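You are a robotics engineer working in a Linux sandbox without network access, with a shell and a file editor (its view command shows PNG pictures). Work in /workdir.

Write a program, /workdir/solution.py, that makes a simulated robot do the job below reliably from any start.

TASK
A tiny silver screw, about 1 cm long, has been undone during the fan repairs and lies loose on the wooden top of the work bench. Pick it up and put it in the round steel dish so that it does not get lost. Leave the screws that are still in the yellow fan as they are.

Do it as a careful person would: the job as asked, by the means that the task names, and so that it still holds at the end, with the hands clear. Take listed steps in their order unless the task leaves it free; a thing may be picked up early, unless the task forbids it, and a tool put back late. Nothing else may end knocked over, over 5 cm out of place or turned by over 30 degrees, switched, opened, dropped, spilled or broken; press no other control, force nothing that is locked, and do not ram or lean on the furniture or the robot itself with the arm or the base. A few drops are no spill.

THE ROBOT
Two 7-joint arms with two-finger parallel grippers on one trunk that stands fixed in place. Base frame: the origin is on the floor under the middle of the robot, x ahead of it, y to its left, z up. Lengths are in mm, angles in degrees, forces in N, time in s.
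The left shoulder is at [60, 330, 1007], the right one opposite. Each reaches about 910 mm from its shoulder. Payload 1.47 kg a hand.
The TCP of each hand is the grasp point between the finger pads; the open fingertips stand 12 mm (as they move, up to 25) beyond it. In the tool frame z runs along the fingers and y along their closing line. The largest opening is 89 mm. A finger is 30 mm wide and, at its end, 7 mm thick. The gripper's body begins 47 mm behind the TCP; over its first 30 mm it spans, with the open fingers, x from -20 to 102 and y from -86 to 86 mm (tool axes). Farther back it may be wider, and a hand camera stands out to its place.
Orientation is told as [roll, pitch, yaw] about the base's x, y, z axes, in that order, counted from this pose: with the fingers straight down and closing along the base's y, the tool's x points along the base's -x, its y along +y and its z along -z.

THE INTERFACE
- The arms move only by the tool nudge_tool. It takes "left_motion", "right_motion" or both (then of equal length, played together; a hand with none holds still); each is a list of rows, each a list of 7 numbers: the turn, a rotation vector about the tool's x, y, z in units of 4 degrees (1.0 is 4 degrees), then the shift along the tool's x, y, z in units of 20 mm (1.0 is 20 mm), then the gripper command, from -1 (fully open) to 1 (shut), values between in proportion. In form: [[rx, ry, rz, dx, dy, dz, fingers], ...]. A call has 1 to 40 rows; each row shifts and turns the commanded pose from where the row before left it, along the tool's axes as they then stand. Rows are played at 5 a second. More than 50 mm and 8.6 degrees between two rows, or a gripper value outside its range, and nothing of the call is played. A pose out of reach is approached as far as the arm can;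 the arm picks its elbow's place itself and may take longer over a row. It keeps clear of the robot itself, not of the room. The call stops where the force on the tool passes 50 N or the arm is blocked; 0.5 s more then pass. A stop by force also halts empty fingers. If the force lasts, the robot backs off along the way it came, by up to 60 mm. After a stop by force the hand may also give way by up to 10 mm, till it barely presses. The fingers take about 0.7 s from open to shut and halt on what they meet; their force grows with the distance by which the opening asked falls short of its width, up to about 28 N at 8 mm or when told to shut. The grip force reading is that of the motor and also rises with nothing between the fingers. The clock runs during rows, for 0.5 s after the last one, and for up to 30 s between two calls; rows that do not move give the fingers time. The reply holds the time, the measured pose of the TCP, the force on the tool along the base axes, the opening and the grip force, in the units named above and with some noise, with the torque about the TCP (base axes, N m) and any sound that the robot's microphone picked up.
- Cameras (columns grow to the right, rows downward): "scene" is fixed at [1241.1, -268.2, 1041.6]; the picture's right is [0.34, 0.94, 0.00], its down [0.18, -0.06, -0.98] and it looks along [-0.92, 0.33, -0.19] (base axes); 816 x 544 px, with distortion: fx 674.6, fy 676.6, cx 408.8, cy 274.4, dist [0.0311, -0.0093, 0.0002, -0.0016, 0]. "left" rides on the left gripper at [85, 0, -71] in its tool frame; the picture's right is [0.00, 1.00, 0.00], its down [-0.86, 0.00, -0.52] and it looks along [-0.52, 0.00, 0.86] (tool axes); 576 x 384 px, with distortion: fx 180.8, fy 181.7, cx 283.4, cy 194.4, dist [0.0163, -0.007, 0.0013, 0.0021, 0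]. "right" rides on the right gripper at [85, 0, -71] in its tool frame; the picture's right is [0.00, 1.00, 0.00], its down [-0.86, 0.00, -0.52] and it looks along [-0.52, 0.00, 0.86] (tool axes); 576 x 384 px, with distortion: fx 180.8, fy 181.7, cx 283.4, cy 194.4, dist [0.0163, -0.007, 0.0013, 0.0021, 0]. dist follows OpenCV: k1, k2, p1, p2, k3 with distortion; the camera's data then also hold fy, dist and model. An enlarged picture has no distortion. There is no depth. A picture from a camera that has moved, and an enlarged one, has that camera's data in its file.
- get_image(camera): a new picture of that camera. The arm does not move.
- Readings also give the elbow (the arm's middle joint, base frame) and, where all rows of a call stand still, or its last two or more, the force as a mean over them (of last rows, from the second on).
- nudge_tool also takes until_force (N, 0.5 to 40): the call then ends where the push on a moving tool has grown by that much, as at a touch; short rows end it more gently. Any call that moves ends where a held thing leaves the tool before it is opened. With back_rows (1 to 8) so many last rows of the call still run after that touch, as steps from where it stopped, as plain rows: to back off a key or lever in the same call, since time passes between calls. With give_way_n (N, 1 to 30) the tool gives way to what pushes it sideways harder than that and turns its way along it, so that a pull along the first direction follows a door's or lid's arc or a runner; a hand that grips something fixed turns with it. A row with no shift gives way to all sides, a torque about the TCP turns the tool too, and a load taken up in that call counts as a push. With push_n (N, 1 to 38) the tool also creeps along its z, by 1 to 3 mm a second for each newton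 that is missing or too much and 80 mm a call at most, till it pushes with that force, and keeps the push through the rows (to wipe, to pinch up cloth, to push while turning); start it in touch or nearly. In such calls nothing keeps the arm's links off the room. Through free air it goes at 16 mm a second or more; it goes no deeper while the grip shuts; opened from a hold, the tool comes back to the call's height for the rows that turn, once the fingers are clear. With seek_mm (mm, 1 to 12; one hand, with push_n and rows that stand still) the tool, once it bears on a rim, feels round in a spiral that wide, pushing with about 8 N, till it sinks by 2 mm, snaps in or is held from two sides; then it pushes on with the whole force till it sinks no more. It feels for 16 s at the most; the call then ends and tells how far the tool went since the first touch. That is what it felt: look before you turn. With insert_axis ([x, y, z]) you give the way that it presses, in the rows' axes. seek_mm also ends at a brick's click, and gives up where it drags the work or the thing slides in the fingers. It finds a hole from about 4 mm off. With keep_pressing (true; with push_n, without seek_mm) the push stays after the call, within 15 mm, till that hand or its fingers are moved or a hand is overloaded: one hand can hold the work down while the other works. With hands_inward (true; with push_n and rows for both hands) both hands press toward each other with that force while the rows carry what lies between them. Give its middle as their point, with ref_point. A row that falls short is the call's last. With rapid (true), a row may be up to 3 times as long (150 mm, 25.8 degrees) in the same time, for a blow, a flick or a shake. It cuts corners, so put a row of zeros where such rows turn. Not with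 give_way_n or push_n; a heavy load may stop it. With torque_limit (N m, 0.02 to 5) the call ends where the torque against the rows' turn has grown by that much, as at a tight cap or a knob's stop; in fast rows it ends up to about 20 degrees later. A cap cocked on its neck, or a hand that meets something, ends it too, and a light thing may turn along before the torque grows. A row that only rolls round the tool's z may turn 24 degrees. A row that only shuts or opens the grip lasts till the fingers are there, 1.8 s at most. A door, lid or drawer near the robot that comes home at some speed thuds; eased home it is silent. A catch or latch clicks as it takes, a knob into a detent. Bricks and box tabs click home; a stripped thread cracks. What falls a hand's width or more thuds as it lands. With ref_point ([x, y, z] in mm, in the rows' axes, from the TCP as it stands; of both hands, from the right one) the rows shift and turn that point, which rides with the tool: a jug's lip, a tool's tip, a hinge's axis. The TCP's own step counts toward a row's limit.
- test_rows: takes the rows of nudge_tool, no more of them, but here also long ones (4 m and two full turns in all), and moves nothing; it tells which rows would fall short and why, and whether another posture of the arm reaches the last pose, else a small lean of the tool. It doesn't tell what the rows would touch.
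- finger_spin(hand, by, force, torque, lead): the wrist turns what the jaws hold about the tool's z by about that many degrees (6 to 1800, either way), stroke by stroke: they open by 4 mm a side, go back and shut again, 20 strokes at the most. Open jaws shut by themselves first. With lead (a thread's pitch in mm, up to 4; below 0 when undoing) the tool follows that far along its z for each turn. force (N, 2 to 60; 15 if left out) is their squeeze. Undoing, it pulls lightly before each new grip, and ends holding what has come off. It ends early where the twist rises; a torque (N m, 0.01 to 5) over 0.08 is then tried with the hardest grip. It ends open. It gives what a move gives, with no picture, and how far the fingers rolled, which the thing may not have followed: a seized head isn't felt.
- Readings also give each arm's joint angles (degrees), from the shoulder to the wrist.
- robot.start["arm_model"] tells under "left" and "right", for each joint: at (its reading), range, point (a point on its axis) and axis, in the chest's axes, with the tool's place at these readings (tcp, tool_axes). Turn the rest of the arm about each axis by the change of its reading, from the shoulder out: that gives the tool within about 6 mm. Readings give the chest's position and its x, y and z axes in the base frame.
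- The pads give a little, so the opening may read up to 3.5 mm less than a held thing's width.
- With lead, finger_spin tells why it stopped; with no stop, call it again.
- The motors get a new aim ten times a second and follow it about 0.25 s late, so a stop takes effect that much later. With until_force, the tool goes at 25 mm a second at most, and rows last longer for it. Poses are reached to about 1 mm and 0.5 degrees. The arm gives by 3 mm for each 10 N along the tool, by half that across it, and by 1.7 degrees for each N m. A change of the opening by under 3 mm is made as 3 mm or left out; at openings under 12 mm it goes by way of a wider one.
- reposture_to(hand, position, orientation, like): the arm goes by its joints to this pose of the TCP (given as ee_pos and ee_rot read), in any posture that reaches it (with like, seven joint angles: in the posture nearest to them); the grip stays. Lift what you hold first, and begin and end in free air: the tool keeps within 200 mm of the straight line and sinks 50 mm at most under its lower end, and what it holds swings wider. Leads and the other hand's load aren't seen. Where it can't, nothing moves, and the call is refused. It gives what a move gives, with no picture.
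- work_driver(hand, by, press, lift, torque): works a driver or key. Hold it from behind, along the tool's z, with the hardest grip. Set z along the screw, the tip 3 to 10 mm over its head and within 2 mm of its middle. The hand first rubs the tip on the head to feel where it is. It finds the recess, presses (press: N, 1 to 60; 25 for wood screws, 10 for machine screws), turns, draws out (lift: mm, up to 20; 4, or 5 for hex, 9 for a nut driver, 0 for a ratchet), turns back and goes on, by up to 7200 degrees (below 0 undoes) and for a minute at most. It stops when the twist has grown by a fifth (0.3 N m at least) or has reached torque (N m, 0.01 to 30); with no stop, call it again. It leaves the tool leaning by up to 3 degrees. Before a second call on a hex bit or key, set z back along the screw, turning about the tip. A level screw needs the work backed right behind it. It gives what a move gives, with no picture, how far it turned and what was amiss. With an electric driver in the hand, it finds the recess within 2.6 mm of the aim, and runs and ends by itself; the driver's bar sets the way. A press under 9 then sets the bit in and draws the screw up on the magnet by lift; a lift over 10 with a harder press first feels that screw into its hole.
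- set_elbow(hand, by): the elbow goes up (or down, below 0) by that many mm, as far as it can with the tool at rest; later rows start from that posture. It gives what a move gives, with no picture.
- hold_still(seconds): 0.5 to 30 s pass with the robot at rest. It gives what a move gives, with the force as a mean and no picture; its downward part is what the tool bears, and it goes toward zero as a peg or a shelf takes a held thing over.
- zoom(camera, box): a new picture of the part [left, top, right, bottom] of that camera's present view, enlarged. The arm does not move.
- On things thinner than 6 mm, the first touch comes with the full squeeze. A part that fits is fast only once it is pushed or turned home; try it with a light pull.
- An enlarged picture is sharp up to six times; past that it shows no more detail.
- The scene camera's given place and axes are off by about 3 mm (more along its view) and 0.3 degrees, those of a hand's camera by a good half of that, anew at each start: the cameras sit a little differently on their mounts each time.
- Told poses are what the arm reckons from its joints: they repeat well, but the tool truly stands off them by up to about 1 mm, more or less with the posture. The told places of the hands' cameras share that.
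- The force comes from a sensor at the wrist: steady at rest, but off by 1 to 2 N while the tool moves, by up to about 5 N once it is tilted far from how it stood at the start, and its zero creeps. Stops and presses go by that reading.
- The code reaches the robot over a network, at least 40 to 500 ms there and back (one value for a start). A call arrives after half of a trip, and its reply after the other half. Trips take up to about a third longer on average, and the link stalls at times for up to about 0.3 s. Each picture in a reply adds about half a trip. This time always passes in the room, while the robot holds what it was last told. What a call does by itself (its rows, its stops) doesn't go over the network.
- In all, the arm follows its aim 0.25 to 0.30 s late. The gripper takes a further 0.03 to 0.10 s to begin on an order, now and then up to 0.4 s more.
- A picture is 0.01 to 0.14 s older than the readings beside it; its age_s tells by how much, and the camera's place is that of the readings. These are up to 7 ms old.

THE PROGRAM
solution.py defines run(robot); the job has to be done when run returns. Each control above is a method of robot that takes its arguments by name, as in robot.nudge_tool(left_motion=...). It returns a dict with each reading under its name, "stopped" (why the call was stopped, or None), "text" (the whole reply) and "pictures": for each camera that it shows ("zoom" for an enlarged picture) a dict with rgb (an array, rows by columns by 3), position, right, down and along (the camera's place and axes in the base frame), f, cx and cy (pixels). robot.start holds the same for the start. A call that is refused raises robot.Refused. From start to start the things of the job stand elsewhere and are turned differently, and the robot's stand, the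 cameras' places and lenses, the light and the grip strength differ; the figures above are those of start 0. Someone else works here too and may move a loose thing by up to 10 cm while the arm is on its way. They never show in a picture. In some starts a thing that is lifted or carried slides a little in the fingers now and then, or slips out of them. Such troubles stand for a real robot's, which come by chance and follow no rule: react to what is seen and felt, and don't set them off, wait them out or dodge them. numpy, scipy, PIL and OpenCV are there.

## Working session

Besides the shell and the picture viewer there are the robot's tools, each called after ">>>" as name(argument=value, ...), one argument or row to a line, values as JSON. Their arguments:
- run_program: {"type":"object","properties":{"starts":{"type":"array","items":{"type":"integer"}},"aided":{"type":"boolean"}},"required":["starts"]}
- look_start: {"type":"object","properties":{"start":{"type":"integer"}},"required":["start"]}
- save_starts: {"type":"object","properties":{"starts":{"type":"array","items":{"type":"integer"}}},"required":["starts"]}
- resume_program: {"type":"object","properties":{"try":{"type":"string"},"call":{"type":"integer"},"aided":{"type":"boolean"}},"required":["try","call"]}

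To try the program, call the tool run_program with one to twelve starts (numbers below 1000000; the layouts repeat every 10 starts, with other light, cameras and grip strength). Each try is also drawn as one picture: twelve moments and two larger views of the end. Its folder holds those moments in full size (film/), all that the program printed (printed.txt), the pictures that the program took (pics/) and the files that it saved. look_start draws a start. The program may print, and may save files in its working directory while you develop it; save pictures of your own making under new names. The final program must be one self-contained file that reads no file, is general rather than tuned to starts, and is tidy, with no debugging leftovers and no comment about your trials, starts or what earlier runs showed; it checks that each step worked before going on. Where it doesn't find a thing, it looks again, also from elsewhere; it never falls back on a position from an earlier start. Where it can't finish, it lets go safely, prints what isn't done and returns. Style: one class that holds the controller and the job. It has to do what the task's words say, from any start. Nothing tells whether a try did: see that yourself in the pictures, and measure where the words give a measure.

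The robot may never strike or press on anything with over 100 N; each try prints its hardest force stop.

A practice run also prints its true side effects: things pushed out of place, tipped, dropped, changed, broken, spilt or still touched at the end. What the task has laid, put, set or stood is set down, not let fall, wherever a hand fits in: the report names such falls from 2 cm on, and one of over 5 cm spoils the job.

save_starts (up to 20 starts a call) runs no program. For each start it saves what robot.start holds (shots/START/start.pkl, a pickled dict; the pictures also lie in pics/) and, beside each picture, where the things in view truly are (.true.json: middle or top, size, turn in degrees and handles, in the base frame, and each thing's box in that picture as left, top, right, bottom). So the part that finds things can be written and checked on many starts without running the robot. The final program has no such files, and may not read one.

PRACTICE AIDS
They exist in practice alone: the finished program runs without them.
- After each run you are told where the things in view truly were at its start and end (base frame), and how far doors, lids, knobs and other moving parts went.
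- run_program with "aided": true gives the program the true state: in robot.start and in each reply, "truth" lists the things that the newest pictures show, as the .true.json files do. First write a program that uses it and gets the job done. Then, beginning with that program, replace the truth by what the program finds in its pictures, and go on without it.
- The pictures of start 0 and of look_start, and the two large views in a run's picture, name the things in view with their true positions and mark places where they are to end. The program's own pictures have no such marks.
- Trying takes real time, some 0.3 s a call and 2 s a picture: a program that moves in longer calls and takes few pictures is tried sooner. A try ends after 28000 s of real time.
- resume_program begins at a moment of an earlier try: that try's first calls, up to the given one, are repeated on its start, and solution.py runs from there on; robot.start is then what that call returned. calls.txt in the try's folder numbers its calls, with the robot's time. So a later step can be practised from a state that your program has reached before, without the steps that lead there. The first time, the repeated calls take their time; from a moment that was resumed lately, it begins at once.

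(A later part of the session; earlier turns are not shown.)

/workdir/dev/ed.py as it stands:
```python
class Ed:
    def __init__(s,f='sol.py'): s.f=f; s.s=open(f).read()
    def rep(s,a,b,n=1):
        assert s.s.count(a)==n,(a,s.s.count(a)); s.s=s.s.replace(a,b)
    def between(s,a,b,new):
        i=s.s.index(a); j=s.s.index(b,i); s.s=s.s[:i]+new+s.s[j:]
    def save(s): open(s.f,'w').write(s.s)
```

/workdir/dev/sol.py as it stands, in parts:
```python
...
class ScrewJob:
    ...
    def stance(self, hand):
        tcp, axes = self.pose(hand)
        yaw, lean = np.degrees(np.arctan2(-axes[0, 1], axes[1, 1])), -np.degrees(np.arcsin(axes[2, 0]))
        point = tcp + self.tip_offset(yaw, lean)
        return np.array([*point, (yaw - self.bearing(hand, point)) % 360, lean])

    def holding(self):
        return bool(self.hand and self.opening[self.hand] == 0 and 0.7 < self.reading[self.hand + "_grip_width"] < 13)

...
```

>>> run_program(
  starts=[238,218,245,249,225,263,234,241],
  aided=true,
)

```text
start 238: the program ran to its end; ended at 65 s after 59 calls; force stops 0; side effects: none; picture: runs/022_start238/film.png
truly, at the start (base frame, mm): spare fan screw 1 middle [502.0, -177.0, 765.0], turned -37.0 degrees; screw dish middle [656.0, -36.0, 772.0], turned 0.0 degrees
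truly, at the end (base frame, mm): spare fan screw 1 middle [656.0, -39.0, 773.0], turned -30.0 degrees; screw dish middle [656.0, -36.0, 772.0], turned 0.0 degrees; desk fan switch middle [942.0, -84.0, 905.0], slid to 0.0 (shut 0.0, open 12.0); tester screwdriver middle [898.0, 97.0, 768.0], turned -14.0 degrees; desk fan motor cage middle [947.0, -107.0, 843.0], turned -4.0 degrees; desk fan impeller middle [948.0, -98.0, 797.0], turned to -0.0 degrees (shut 0.0, open 360.0); desk fan middle [948.0, -98.0, 776.0], turned -4.0 degrees; tool drawer middle [736.0, 211.0, 644.0], slid to 0.0 (shut 0.0, open 320.0); paint brush middle [907.0, 205.0, 768.0], turned 1.0 degrees
truly, parts that move: tool drawer slides from 0 (shut) to 320 (open) mm: 0 at the start, 0 to 0 on the way, 0 at the end; spares drawer slides from 0 (shut) to 320 (open) mm: 0 at the start, 0 to 0 on the way, 0 at the end; desk fan switch slides from 0 (shut) to 12 (open) mm: 0 at the start, 0 to 0 on the way, 0 at the end; desk fan impeller turns from 0 (shut) to 360 (open) degrees: -0 at the start, -0 to -0 on the way, -0 at the end
   corner ratio 0.49
25 in dish False [652. -36.]
50 grasp True 6.6
   corner ratio 3.7
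63 in dish True [654. -34.]
The screw is in the dish.

start 218: the program ran to its end; ended at 118 s after 84 calls; force stops 0; side effects: none; picture: runs/022_start218/film.png
truly, at the start (base frame, mm): spare fan screw 1 middle [502.0, -177.0, 765.0], turned -37.0 degrees; screw dish middle [656.0, -36.0, 772.0], turned 0.0 degrees
truly, at the end (base frame, mm): spare fan screw 1 middle [657.0, -37.0, 772.0], turned 113.0 degrees; screw dish middle [656.0, -36.0, 772.0], turned 0.0 degrees; desk fan switch middle [942.0, -84.0, 905.0], slid to 0.0 (shut 0.0, open 12.0); tester screwdriver middle [898.0, 97.0, 768.0], turned -14.0 degrees; desk fan motor cage middle [947.0, -107.0, 843.0], turned -4.0 degrees; desk fan impeller middle [948.0, -98.0, 797.0], turned to -0.0 degrees (shut 0.0, open 360.0); desk fan middle [948.0, -98.0, 776.0], turned -4.0 degrees; tool drawer middle [736.0, 211.0, 644.0], slid to 0.0 (shut 0.0, open 320.0); paint brush middle [907.0, 205.0, 768.0], turned 1.0 degrees
truly, parts that move: tool drawer slides from 0 (shut) to 320 (open) mm: 0 at the start, 0 to 0 on the way, 0 at the end; spares drawer slides from 0 (shut) to 320 (open) mm: 0 at the start, 0 to 0 on the way, 0 at the end; desk fan switch slides from 0 (shut) to 12 (open) mm: 0 at the start, 0 to 0 on the way, 0 at the end; desk fan impeller turns from 0 (shut) to 360 (open) degrees: -0 at the start, -0 to -0 on the way, -0 at the end
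   corner ratio 0.4
33 in dish False [656. -38.]
64 grasp False 26.1
100 grasp True 2.0
   corner ratio 1.8
115 in dish True [654. -36.]
The screw is in the dish.

start 245: the program ran to its end; ended at 79 s after 82 calls; force stops 0; side effects: none; picture: runs/022_start245/film.png
truly, at the start (base frame, mm): spare fan screw 1 middle [641.0, -302.0, 765.0], turned -90.0 degrees; screw dish middle [628.0, 169.0, 772.0], turned -79.0 degrees
truly, at the end (base frame, mm): spare fan screw 1 middle [632.0, 170.0, 769.0], turned -68.0 degrees; screw dish middle [628.0, 169.0, 772.0], turned -79.0 degrees; tool drawer middle [775.0, 207.0, 644.0], slid to 0.0 (shut 0.0, open 320.0); tester screwdriver middle [947.0, 109.0, 768.0], turned -8.0 degrees; paint brush middle [945.0, 217.0, 768.0], turned 7.0 degrees; desk fan screw 1 middle [937.0, -7.0, 792.0], turned 2.0 degrees; dust cloth middle [933.0, 394.0, 761.0], its own corners [[820.0, 485.0, 761.0], [839.0, 290.0, 761.0], [1036.0, 308.0, 761.0], [1018.0, 503.0, 761.0]], 100% lying open
truly, parts that move: tool drawer slides from 0 (shut) to 320 (open) mm: 0 at the start, 0 to 0 on the way, 0 at the end; spares drawer slides from 0 (shut) to 320 (open) mm: 0 at the start, 0 to 0 on the way, 0 at the end; desk fan impeller turns from 0 (shut) to 360 (open) degrees: -0 at the start, -0 to -0 on the way, -0 at the end; desk fan switch slides from 0 (shut) to 12 (open) mm: 0 at the start, 0 to 0 on the way, 0 at the end
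   corner ratio 0.32
22 in dish False [626. 170.]
39 grasp False 26.0
62 grasp True 7.2
   corner ratio 2.83
78 in dish True [626. 168.]
The screw is in the dish.

start 249: the program ran to its end; ended at 56 s after 59 calls; force stops 0; side effects: none; picture: runs/022_start249/film.png
truly, at the start (base frame, mm): spare fan screw 1 middle [640.0, -177.0, 765.0], turned -133.0 degrees; screw dish middle [588.0, -93.0, 772.0], turned -112.0 degrees; spares drawer middle [670.0, -388.0, 644.0], slid to 0.0 (shut 0.0, open 320.0)
truly, at the end (base frame, mm): spare fan screw 1 middle [589.0, -88.0, 773.0], turned -105.0 degrees; screw dish middle [588.0, -93.0, 772.0], turned -112.0 degrees; desk fan switch middle [924.0, -102.0, 905.0], slid to 0.0 (shut 0.0, open 12.0); desk fan motor cage middle [927.0, -126.0, 843.0], turned -6.0 degrees; tester screwdriver middle [886.0, 79.0, 768.0], turned -16.0 degrees; desk fan impeller middle [928.0, -117.0, 797.0], turned to -0.0 degrees (shut 0.0, open 360.0); desk fan middle [928.0, -117.0, 776.0], turned -6.0 degrees; tool drawer middle [727.0, 199.0, 644.0], slid to 0.0 (shut 0.0, open 320.0); desk fan cord middle [881.0, -392.0, 784.0]
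truly, parts that move: spares drawer slides from 0 (shut) to 320 (open) mm: 0 at the start, 0 to 0 on the way, 0 at the end; tool drawer slides from 0 (shut) to 320 (open) mm: 0 at the start, 0 to 0 on the way, 0 at the end; desk fan switch slides from 0 (shut) to 12 (open) mm: 0 at the start, 0 to 0 on the way, 0 at the end; desk fan impeller turns from 0 (shut) to 360 (open) degrees: -0 at the start, -0 to -0 on the way, -0 at the end
   corner ratio 0.49
20 in dish False [588. -88.]
43 grasp True 6.9
   corner ratio 1.87
54 in dish True [586. -92.]
The screw is in the dish.

start 225: the program ran to its end; ended at 72 s after 59 calls; force stops 0; side effects: none; picture: runs/022_start225/film.png
truly, at the start (base frame, mm): spare fan screw 1 middle [641.0, -302.0, 765.0], turned -90.0 degrees; screw dish middle [628.0, 169.0, 772.0], turned -79.0 degrees
truly, at the end (base frame, mm): spare fan screw 1 middle [624.0, 166.0, 772.0], turned -72.0 degrees; screw dish middle [628.0, 169.0, 772.0], turned -79.0 degrees; tool drawer middle [775.0, 207.0, 644.0], slid to 0.0 (shut 0.0, open 320.0); tester screwdriver middle [947.0, 109.0, 768.0], turned -8.0 degrees; paint brush middle [945.0, 217.0, 768.0], turned 7.0 degrees
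truly, parts that move: tool drawer slides from 0 (shut) to 320 (open) mm: 0 at the start, 0 to 0 on the way, 0 at the end; spares drawer slides from 0 (shut) to 320 (open) mm: 0 at the start, 0 to 0 on the way, 0 at the end; desk fan impeller turns from 0 (shut) to 360 (open) degrees: -0 at the start, -0 to -0 on the way, -0 at the end; desk fan switch slides from 0 (shut) to 12 (open) mm: 0 at the start, 0 to 0 on the way, 0 at the end
   corner ratio 0.25
24 in dish False [630. 170.]
55 grasp True 6.8
   corner ratio 2.07
71 in dish True [626. 168.]
The screw is in the dish.

start 263: the program ran to its end; ended at 93 s after 60 calls; force stops 0; side effects: none; picture: runs/022_start263/film.png
truly, at the start (base frame, mm): spare fan screw 1 middle [663.0, 7.0, 765.0], turned 77.0 degrees; screw dish middle [680.0, 280.0, 772.0], turned 173.0 degrees
truly, at the end (base frame, mm): spare fan screw 1 middle [679.0, 276.0, 773.0], turned 122.0 degrees; screw dish middle [680.0, 280.0, 772.0], turned 173.0 degrees; paint brush middle [896.0, 225.0, 768.0], turned 8.0 degrees; dust cloth middle [882.0, 402.0, 761.0], its own corners [[768.0, 492.0, 761.0], [789.0, 297.0, 761.0], [986.0, 316.0, 761.0], [965.0, 511.0, 761.0]], 100% lying open; tester screwdriver middle [899.0, 117.0, 768.0], turned -7.0 degrees; desk fan screw 1 middle [889.0, 1.0, 792.0], turned 3.0 degrees
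truly, parts that move: tool drawer slides from 0 (shut) to 320 (open) mm: 0 at the start, 0 to 0 on the way, 0 at the end; spray bottle trigger turns from 0 (shut) to 20 (open) degrees: -0 at the start, -0 to -0 on the way, -0 at the end; desk fan switch slides from 0 (shut) to 12 (open) mm: 0 at the start, 0 to 0 on the way, 0 at the end; desk fan impeller turns from 0 (shut) to 360 (open) degrees: -0 at the start, -0 to -0 on the way, -0 at the end; spares drawer slides from 0 (shut) to 320 (open) mm: 0 at the start, 0 to 0 on the way, 0 at the end
   corner ratio 0.36
40 in dish False [678. 280.]
73 grasp True 6.8
   corner ratio 2.69
90 in dish True [680. 278.]
The screw is in the dish.

start 234: the program ran to its end; ended at 79 s after 59 calls; force stops 0; side effects: none; picture: runs/022_start234/film.png
truly, at the start (base frame, mm): spare fan screw 1 middle [705.0, -258.0, 765.0], turned 105.0 degrees; screw dish middle [674.0, 20.0, 772.0], turned 100.0 degrees
truly, at the end (base frame, mm): spare fan screw 1 middle [678.0, 19.0, 773.0], turned 121.0 degrees; screw dish middle [674.0, 20.0, 772.0], turned 100.0 degrees; desk fan switch middle [936.0, -22.0, 905.0], slid to 0.0 (shut 0.0, open 12.0); tester screwdriver middle [875.0, 154.0, 768.0], turned -8.0 degrees; desk fan screw 4 middle [869.0, -114.0, 792.0], turned 2.0 degrees; desk fan motor cage middle [943.0, -45.0, 843.0], turned 2.0 degrees; desk fan impeller middle [943.0, -36.0, 797.0], turned to -0.0 degrees (shut 0.0, open 360.0); desk fan middle [943.0, -36.0, 776.0], turned 2.0 degrees; paint brush middle [873.0, 262.0, 768.0], turned 7.0 degrees; tool drawer middle [702.0, 252.0, 644.0], slid to 0.0 (shut 0.0, open 320.0)
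truly, parts that move: tool drawer slides from 0 (shut) to 320 (open) mm: 0 at the start, 0 to 0 on the way, 0 at the end; spares drawer slides from 0 (shut) to 320 (open) mm: 0 at the start, 0 to 0 on the way, 0 at the end; desk fan switch slides from 0 (shut) to 12 (open) mm: 0 at the start, 0 to 0 on the way, 0 at the end; desk fan impeller turns from 0 (shut) to 360 (open) degrees: -0 at the start, -0 to -0 on the way, -0 at the end
   corner ratio 0.34
33 in dish False [676.  18.]
62 grasp True 6.8
   corner ratio 2.61
76 in dish True [674.  20.]
The screw is in the dish.

start 241: the program ran to its end; ended at 85 s after 61 calls; force stops 0; side effects: none; picture: runs/022_start241/film.png
truly, at the start (base frame, mm): spare fan screw 1 middle [828.0, -109.0, 765.0], turned -3.0 degrees; screw dish middle [659.0, 184.0, 772.0], turned 118.0 degrees
truly, at the end (base frame, mm): spare fan screw 1 middle [659.0, 183.0, 773.0], turned 22.0 degrees; screw dish middle [659.0, 184.0, 772.0], turned 118.0 degrees; desk fan screw 1 middle [917.0, 102.0, 792.0], turned 6.0 degrees; tester screwdriver middle [920.0, 218.0, 768.0], turned -4.0 degrees; tool drawer middle [741.0, 305.0, 644.0], slid to 0.0 (shut 0.0, open 320.0); desk fan switch middle [992.0, 47.0, 905.0], slid to 0.0 (shut 0.0, open 12.0); desk fan screw 4 middle [931.0, -49.0, 792.0], turned 6.0 degrees; paint brush middle [911.0, 327.0, 768.0], turned 11.0 degrees; desk fan motor cage middle [1001.0, 25.0, 843.0], turned 6.0 degrees; desk fan impeller middle [1000.0, 34.0, 797.0], turned to -0.0 degrees (shut 0.0, open 360.0); desk fan middle [1000.0, 34.0, 776.0], turned 6.0 degrees
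truly, parts that move: tool drawer slides from 0 (shut) to 320 (open) mm: 0 at the start, 0 to 0 on the way, 0 at the end; desk fan switch slides from 0 (shut) to 12 (open) mm: 0 at the start, 0 to 0 on the way, 0 at the end; desk fan impeller turns from 0 (shut) to 360 (open) degrees: -0 at the start, -0 to -0 on the way, -0 at the end; spares drawer slides from 0 (shut) to 320 (open) mm: 0 at the start, 0 to 0 on the way, 0 at the end
   corner ratio 0.46
34 in dish False [660. 184.]
68 grasp True 6.8
   corner ratio 1.43
83 in dish True [658. 186.]
The screw is in the dish.
```

```bash
cd /workdir/dev; python - <<'E'
from ed import Ed
e=Ed()
e.rep('''            if not self.holding():
                self.last_spot = self.stance(hand)[:3]
            return False
''','''            if not self.holding():
                print("The screw slipped out of the fingers; looking for it.")
                self.last_spot = self.stance(hand)[:3]
            return False
''')
e.save()
E
awk 'length>120{print NR}' sol.py; cp sol.py ../solution.py; grep -n "print(\|open(\|truth\|pickle\|^import\|^from\|^class" ../solution.py; cd ..; python -c "import solution"
```

```text
8:from collections import namedtuple
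9:from itertools import islice
11:import cv2
12:import numpy as np
13:from scipy import ndimage
14:from scipy.spatial.transform import Rotation
51:class ScrewJob:
88:            print(f"The hand could not be cleared away ({refusal}).")
89:        print(f"Not done, the screw is not known to be in the dish: {problem}." if problem
229:                print("The screw slipped out of the fingers; looking for it.")
```

>>> run_program(
  starts=[20300,21301,22302,23303,24304,25305,26306,27307,28308,29309],
)

```text
start 20300: the program ran to its end; ended at 65 s after 57 calls; force stops 0; side effects: none; picture: runs/023_start20300/film.png
truly, at the start (base frame, mm): spare fan screw 1 middle [776.0, -65.0, 765.0], turned 127.0 degrees; screw dish middle [668.0, 88.0, 772.0], turned 23.0 degrees
truly, at the end (base frame, mm): spare fan screw 1 middle [666.0, 89.0, 770.0], turned 106.0 degrees; screw dish middle [668.0, 88.0, 772.0], turned 23.0 degrees; tester screwdriver middle [901.0, 266.0, 768.0], turned -3.0 degrees; desk fan switch middle [976.0, 97.0, 905.0], slid to 0.0 (shut 0.0, open 12.0); desk fan motor cage middle [985.0, 74.0, 843.0], turned 7.0 degrees; desk fan impeller middle [984.0, 84.0, 797.0], turned to -0.0 degrees (shut 0.0, open 360.0); desk fan middle [984.0, 84.0, 776.0], turned 7.0 degrees; tool drawer middle [721.0, 350.0, 644.0], slid to 0.0 (shut 0.0, open 320.0); paint brush middle [890.0, 374.0, 768.0], turned 12.0 degrees; desk fan screw 2 middle [1051.0, 168.0, 792.0], turned 7.0 degrees
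truly, parts that move: tool drawer slides from 0 (shut) to 320 (open) mm: 0 at the start, 0 to 0 on the way, 0 at the end; spares drawer slides from 0 (shut) to 320 (open) mm: 0 at the start, 0 to 0 on the way, 0 at the end; desk fan impeller turns from 0 (shut) to 360 (open) degrees: -0 at the start, -0 to -0 on the way, -0 at the end; desk fan switch slides from 0 (shut) to 12 (open) mm: 0 at the start, 0 to 0 on the way, 0 at the end
The screw is in the dish.

start 21301: the program ran to its end; ended at 69 s after 60 calls; force stops 0; side effects: none; picture: runs/023_start21301/film.png
truly, at the start (base frame, mm): spare fan screw 1 middle [828.0, -109.0, 765.0], turned -3.0 degrees; screw dish middle [659.0, 184.0, 772.0], turned 118.0 degrees
truly, at the end (base frame, mm): spare fan screw 1 middle [656.0, 185.0, 773.0], turned 21.0 degrees; screw dish middle [659.0, 184.0, 772.0], turned 118.0 degrees; desk fan screw 1 middle [917.0, 102.0, 792.0], turned 6.0 degrees; tester screwdriver middle [920.0, 218.0, 768.0], turned -4.0 degrees; tool drawer middle [741.0, 305.0, 644.0], slid to 0.0 (shut 0.0, open 320.0); desk fan switch middle [992.0, 47.0, 905.0], slid to 0.0 (shut 0.0, open 12.0); desk fan screw 4 middle [931.0, -49.0, 792.0], turned 6.0 degrees; paint brush middle [911.0, 327.0, 768.0], turned 11.0 degrees; desk fan motor cage middle [1001.0, 25.0, 843.0], turned 6.0 degrees; desk fan impeller middle [1000.0, 34.0, 797.0], turned to -0.0 degrees (shut 0.0, open 360.0); desk fan middle [1000.0, 34.0, 776.0], turned 6.0 degrees
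truly, parts that move: tool drawer slides from 0 (shut) to 320 (open) mm: 0 at the start, 0 to 0 on the way, 0 at the end; spares drawer slides from 0 (shut) to 320 (open) mm: 0 at the start, 0 to 0 on the way, 0 at the end; desk fan impeller turns from 0 (shut) to 360 (open) degrees: -0 at the start, -0 to -0 on the way, -0 at the end; desk fan switch slides from 0 (shut) to 12 (open) mm: 0 at the start, 0 to 0 on the way, 0 at the end
The screw is in the dish.

start 22302: the program ran to its end; ended at 63 s after 56 calls; force stops 0; side effects: none; picture: runs/023_start22302/film.png
truly, at the start (base frame, mm): spare fan screw 1 middle [588.0, 38.0, 765.0], turned -101.0 degrees; screw dish middle [693.0, -88.0, 772.0], turned 139.0 degrees
truly, at the end (base frame, mm): spare fan screw 1 middle [692.0, -88.0, 773.0], turned -115.0 degrees; screw dish middle [693.0, -88.0, 772.0], turned 139.0 degrees; desk fan screw 4 middle [887.0, -163.0, 792.0], turned 0.0 degrees; desk fan screw 1 middle [887.0, -11.0, 792.0], turned 0.0 degrees; desk fan switch middle [957.0, -73.0, 905.0], slid to 0.0 (shut 0.0, open 12.0); desk fan motor cage middle [963.0, -96.0, 843.0], turned 0.0 degrees; desk fan impeller middle [963.0, -86.0, 797.0], turned to -0.0 degrees (shut 0.0, open 360.0); tester screwdriver middle [901.0, 105.0, 768.0], turned -10.0 degrees; desk fan middle [963.0, -86.0, 776.0], turned 0.0 degrees; desk fan cord middle [944.0, -365.0, 784.0]; paint brush middle [902.0, 213.0, 768.0], turned 5.0 degrees; tool drawer middle [732.0, 208.0, 644.0], slid to 0.0 (shut 0.0, open 320.0); desk fan plug middle [953.0, -368.0, 767.0], turned 100.0 degrees
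truly, parts that move: tool drawer slides from 0 (shut) to 320 (open) mm: 0 at the start, 0 to 0 on the way, 0 at the end; desk fan switch slides from 0 (shut) to 12 (open) mm: 0 at the start, 0 to 0 on the way, 0 at the end; desk fan impeller turns from 0 (shut) to 360 (open) degrees: -0 at the start, -0 to -0 on the way, -0 at the end
The screw is in the dish.

start 23303: the program ran to its end; ended at 56 s after 56 calls; force stops 0; side effects: none; picture: runs/023_start23303/film.png
truly, at the start (base frame, mm): spare fan screw 1 middle [663.0, 7.0, 765.0], turned 77.0 degrees; screw dish middle [680.0, 280.0, 772.0], turned 173.0 degrees
truly, at the end (base frame, mm): spare fan screw 1 middle [679.0, 277.0, 773.0], turned 104.0 degrees; screw dish middle [680.0, 280.0, 772.0], turned 173.0 degrees; paint brush middle [896.0, 225.0, 768.0], turned 8.0 degrees; dust cloth middle [882.0, 402.0, 761.0], its own corners [[768.0, 492.0, 761.0], [789.0, 297.0, 761.0], [986.0, 317.0, 761.0], [965.0, 511.0, 761.0]], 100% lying open; tester screwdriver middle [899.0, 117.0, 768.0], turned -7.0 degrees; desk fan screw 1 middle [889.0, 1.0, 792.0], turned 3.0 degrees; desk fan switch middle [962.0, -58.0, 905.0], slid to 0.0 (shut 0.0, open 12.0)
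truly, parts that move: tool drawer slides from 0 (shut) to 320 (open) mm: 0 at the start, 0 to 0 on the way, 0 at the end; desk fan impeller turns from 0 (shut) to 360 (open) degrees: -0 at the start, -0 to -0 on the way, -0 at the end; desk fan switch slides from 0 (shut) to 12 (open) mm: 0 at the start, 0 to 0 on the way, 0 at the end; spares drawer slides from 0 (shut) to 320 (open) mm: 0 at the start, 0 to 0 on the way, 0 at the end; spray bottle trigger turns from 0 (shut) to 20 (open) degrees: -0 at the start, -0 to -0 on the way, -0 at the end
The screw is in the dish.

start 24304: the program ran to its end; ended at 57 s after 56 calls; force stops 0; side effects: none; picture: runs/023_start24304/film.png
truly, at the start (base frame, mm): spare fan screw 1 middle [705.0, -258.0, 765.0], turned 105.0 degrees; screw dish middle [674.0, 20.0, 772.0], turned 100.0 degrees
truly, at the end (base frame, mm): spare fan screw 1 middle [674.0, 20.0, 773.0], turned 126.0 degrees; screw dish middle [674.0, 20.0, 772.0], turned 100.0 degrees; desk fan switch middle [936.0, -22.0, 905.0], slid to 0.0 (shut 0.0, open 12.0); tester screwdriver middle [875.0, 154.0, 768.0], turned -8.0 degrees; desk fan screw 4 middle [869.0, -114.0, 792.0], turned 2.0 degrees; desk fan motor cage middle [943.0, -45.0, 843.0], turned 2.0 degrees; desk fan impeller middle [943.0, -36.0, 797.0], turned to -0.0 degrees (shut 0.0, open 360.0); desk fan middle [943.0, -36.0, 776.0], turned 2.0 degrees; paint brush middle [873.0, 262.0, 768.0], turned 7.0 degrees; tool drawer middle [702.0, 252.0, 644.0], slid to 0.0 (shut 0.0, open 320.0)
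truly, parts that move: tool drawer slides from 0 (shut) to 320 (open) mm: 0 at the start, 0 to 0 on the way, 0 at the end; spares drawer slides from 0 (shut) to 320 (open) mm: 0 at the start, 0 to 0 on the way, 0 at the end; desk fan impeller turns from 0 (shut) to 360 (open) degrees: -0 at the start, -0 to -0 on the way, -0 at the end; desk fan switch slides from 0 (shut) to 12 (open) mm: 0 at the start, 0 to 0 on the way, 0 at the end
The screw is in the dish.

start 25305: the program ran to its end; ended at 66 s after 56 calls; force stops 0; side effects: none; picture: runs/023_start25305/film.png
truly, at the start (base frame, mm): spare fan screw 1 middle [641.0, -302.0, 765.0], turned -90.0 degrees; screw dish middle [628.0, 169.0, 772.0], turned -79.0 degrees
truly, at the end (base frame, mm): spare fan screw 1 middle [605.0, 164.0, 772.0], turned -85.0 degrees; screw dish middle [628.0, 169.0, 772.0], turned -79.0 degrees; tool drawer middle [775.0, 207.0, 644.0], slid to 0.0 (shut 0.0, open 320.0); tester screwdriver middle [947.0, 109.0, 768.0], turned -8.0 degrees; paint brush middle [945.0, 217.0, 768.0], turned 7.0 degrees; dust cloth middle [933.0, 394.0, 761.0], its own corners [[820.0, 485.0, 761.0], [839.0, 290.0, 761.0], [1036.0, 308.0, 761.0], [1018.0, 503.0, 761.0]], 100% lying open
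truly, parts that move: tool drawer slides from 0 (shut) to 320 (open) mm: 0 at the start, 0 to 0 on the way, 0 at the end; spares drawer slides from 0 (shut) to 320 (open) mm: 0 at the start, 0 to 0 on the way, 0 at the end; desk fan impeller turns from 0 (shut) to 360 (open) degrees: -0 at the start, -0 to -0 on the way, -0 at the end; desk fan switch slides from 0 (shut) to 12 (open) mm: 0 at the start, 0 to 0 on the way, 0 at the end
The screw is in the dish.

start 26306: the program ran to its end; ended at 67 s after 56 calls; force stops 0; side effects: none; picture: runs/023_start26306/film.png
truly, at the start (base frame, mm): spare fan screw 1 middle [528.0, 32.0, 765.0], turned -147.0 degrees; screw dish middle [643.0, 237.0, 772.0], turned 170.0 degrees
truly, at the end (base frame, mm): spare fan screw 1 middle [636.0, 235.0, 773.0], turned -124.0 degrees; screw dish middle [643.0, 237.0, 772.0], turned 170.0 degrees; tester screwdriver middle [893.0, 221.0, 768.0], turned -4.0 degrees; paint brush middle [883.0, 329.0, 768.0], turned 11.0 degrees; desk fan switch middle [968.0, 51.0, 905.0], slid to 0.0 (shut 0.0, open 12.0); dust cloth middle [857.0, 504.0, 761.0], its own corners [[738.0, 587.0, 761.0], [771.0, 393.0, 761.0], [967.0, 426.0, 761.0], [934.0, 619.0, 761.0]], 100% lying open; desk fan motor cage middle [976.0, 28.0, 843.0], turned 6.0 degrees; desk fan impeller middle [975.0, 37.0, 797.0], turned to -0.0 degrees (shut 0.0, open 360.0); desk fan screw 4 middle [908.0, -47.0, 792.0], turned 6.0 degrees; desk fan middle [975.0, 37.0, 776.0], turned 6.0 degrees
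truly, parts that move: tool drawer slides from 0 (shut) to 320 (open) mm: 0 at the start, 0 to 0 on the way, 0 at the end; spares drawer slides from 0 (shut) to 320 (open) mm: 0 at the start, 0 to 0 on the way, 0 at the end; desk fan impeller turns from 0 (shut) to 360 (open) degrees: -0 at the start, -0 to -0 on the way, -0 at the end; desk fan switch slides from 0 (shut) to 12 (open) mm: 0 at the start, 0 to 0 on the way, 0 at the end
The screw is in the dish.

start 27307: the program ran to its end; ended at 63 s after 56 calls; force stops 0; side effects: none; picture: runs/023_start27307/film.png
truly, at the start (base frame, mm): spare fan screw 1 middle [621.0, 71.0, 765.0], turned 72.0 degrees; screw dish middle [663.0, 258.0, 772.0], turned -69.0 degrees
truly, at the end (base frame, mm): spare fan screw 1 middle [663.0, 257.0, 773.0], turned 89.0 degrees; screw dish middle [663.0, 258.0, 772.0], turned -69.0 degrees; tester screwdriver middle [940.0, 113.0, 768.0], turned -9.0 degrees; paint brush middle [939.0, 222.0, 768.0], turned 6.0 degrees; dust cloth middle [929.0, 399.0, 761.0], its own corners [[817.0, 491.0, 761.0], [834.0, 295.0, 761.0], [1031.0, 311.0, 761.0], [1015.0, 506.0, 761.0]], 100% lying open; desk fan screw 1 middle [928.0, -3.0, 792.0], turned 1.0 degrees
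truly, parts that move: tool drawer slides from 0 (shut) to 320 (open) mm: 0 at the start, 0 to 0 on the way, 0 at the end; desk fan impeller turns from 0 (shut) to 360 (open) degrees: -0 at the start, -0 to -0 on the way, -0 at the end; desk fan switch slides from 0 (shut) to 12 (open) mm: 0 at the start, 0 to 0 on the way, 0 at the end; spares drawer slides from 0 (shut) to 320 (open) mm: 0 at the start, 0 to 0 on the way, 0 at the end
The screw is in the dish.

start 28308: the program ran to its end; ended at 53 s after 56 calls; force stops 0; side effects: none; picture: runs/023_start28308/film.png
truly, at the start (base frame, mm): spare fan screw 1 middle [502.0, -177.0, 765.0], turned -37.0 degrees; screw dish middle [656.0, -36.0, 772.0], turned 0.0 degrees
truly, at the end (base frame, mm): spare fan screw 1 middle [658.0, -36.0, 773.0], turned -29.0 degrees; screw dish middle [656.0, -36.0, 772.0], turned 0.0 degrees; desk fan switch middle [942.0, -84.0, 905.0], slid to 0.0 (shut 0.0, open 12.0); tester screwdriver middle [898.0, 97.0, 768.0], turned -14.0 degrees; desk fan motor cage middle [947.0, -107.0, 843.0], turned -4.0 degrees; desk fan impeller middle [948.0, -98.0, 797.0], turned to -0.0 degrees (shut 0.0, open 360.0); desk fan middle [948.0, -98.0, 776.0], turned -4.0 degrees; tool drawer middle [736.0, 211.0, 644.0], slid to 0.0 (shut 0.0, open 320.0); paint brush middle [907.0, 205.0, 768.0], turned 1.0 degrees
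truly, parts that move: tool drawer slides from 0 (shut) to 320 (open) mm: 0 at the start, 0 to 0 on the way, 0 at the end; spares drawer slides from 0 (shut) to 320 (open) mm: 0 at the start, 0 to 0 on the way, 0 at the end; desk fan switch slides from 0 (shut) to 12 (open) mm: 0 at the start, 0 to 0 on the way, 0 at the end; desk fan impeller turns from 0 (shut) to 360 (open) degrees: -0 at the start, -0 to -0 on the way, -0 at the end
The screw is in the dish.

start 29309: the program ran to its end; ended at 84 s after 58 calls; force stops 0; side effects: none; picture: runs/023_start29309/film.png
truly, at the start (base frame, mm): spare fan screw 1 middle [640.0, -177.0, 765.0], turned -133.0 degrees; screw dish middle [588.0, -93.0, 772.0], turned -112.0 degrees
truly, at the end (base frame, mm): spare fan screw 1 middle [625.0, -58.0, 773.0], turned -116.0 degrees; screw dish middle [626.0, -56.0, 772.0], turned -111.0 degrees; desk fan switch middle [924.0, -102.0, 905.0], slid to 0.0 (shut 0.0, open 12.0); tester screwdriver middle [886.0, 79.0, 768.0], turned -16.0 degrees; desk fan motor cage middle [927.0, -126.0, 843.0], turned -6.0 degrees; desk fan impeller middle [928.0, -117.0, 797.0], turned to -0.0 degrees (shut 0.0, open 360.0); desk fan middle [928.0, -117.0, 776.0], turned -6.0 degrees; tool drawer middle [727.0, 199.0, 644.0], slid to 0.0 (shut 0.0, open 320.0); paint brush middle [898.0, 187.0, 768.0], turned -1.0 degrees
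truly, parts that move: tool drawer slides from 0 (shut) to 320 (open) mm: 0 at the start, 0 to 0 on the way, 0 at the end; spares drawer slides from 0 (shut) to 320 (open) mm: 0 at the start, 0 to 0 on the way, 0 at the end; desk fan switch slides from 0 (shut) to 12 (open) mm: 0 at the start, 0 to 0 on the way, 0 at the end; desk fan impeller turns from 0 (shut) to 360 (open) degrees: -0 at the start, -0 to -0 on the way, -0 at the end
The screw is in the dish.
```

```bash
cd /workdir && cmp solution.py dev/sol.py && echo same && wc -l solution.py && ls runs | tail -15 && cat runs/023_start29309/printed.txt && cat runs/023_start29309/calls.txt | cut -c1-200
```

```text
same
938 solution.py
022_start238
022_start241
022_start245
022_start249
022_start263
023_start20300
023_start21301
023_start22302
023_start23303
023_start24304
023_start25305
023_start26306
023_start27307
023_start28308
023_start29309
The screw is in the dish.
1 2.4 s reposture_to
2 4.4 s nudge_tool
3 6.7 s reposture_to
4 8.8 s nudge_tool
5 9.2 s get_image
6 9.9 s get_image
7 10.6 s get_image
8 13.3 s zoom
9 14.1 s zoom
10 14.8 s zoom
11 15.5 s zoom
12 16.2 s zoom
13 16.9 s get_image
14 17.7 s zoom
15 18.4 s zoom
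16 19.0 s zoom
17 19.8 s zoom
18 20.5 s zoom
19 21.4 s zoom
20 22.1 s zoom
21 22.8 s zoom
22 23.6 s get_image
23 24.2 s zoom
24 24.9 s zoom
25 25.6 s zoom
26 26.3 s zoom
27 27.0 s zoom
28 27.8 s zoom
29 28.7 s zoom
30 29.4 s zoom
31 33.1 s nudge_tool
32 34.8 s nudge_tool
33 37.7 s nudge_tool
34 42.7 s nudge_tool
35 46.0 s nudge_tool
36 46.5 s get_image
37 47.4 s zoom
38 48.2 s zoom
39 50.8 s nudge_tool
40 51.2 s zoom
41 53.0 s nudge_tool
42 56.1 s nudge_tool
43 57.6 s nudge_tool
44 58.0 s zoom
45 60.0 s nudge_tool
46 63.3 s nudge_tool
47 66.0 s nudge_tool
48 66.5 s get_image
49 68.6 s nudge_tool
50 69.1 s get_image
51 73.5 s nudge_tool
52 74.9 s nudge_tool
53 75.4 s get_image
54 77.2 s nudge_tool
55 80.1 s nudge_tool
56 80.6 s get_image
57 81.3 s zoom
58 83.3 s nudge_tool
```

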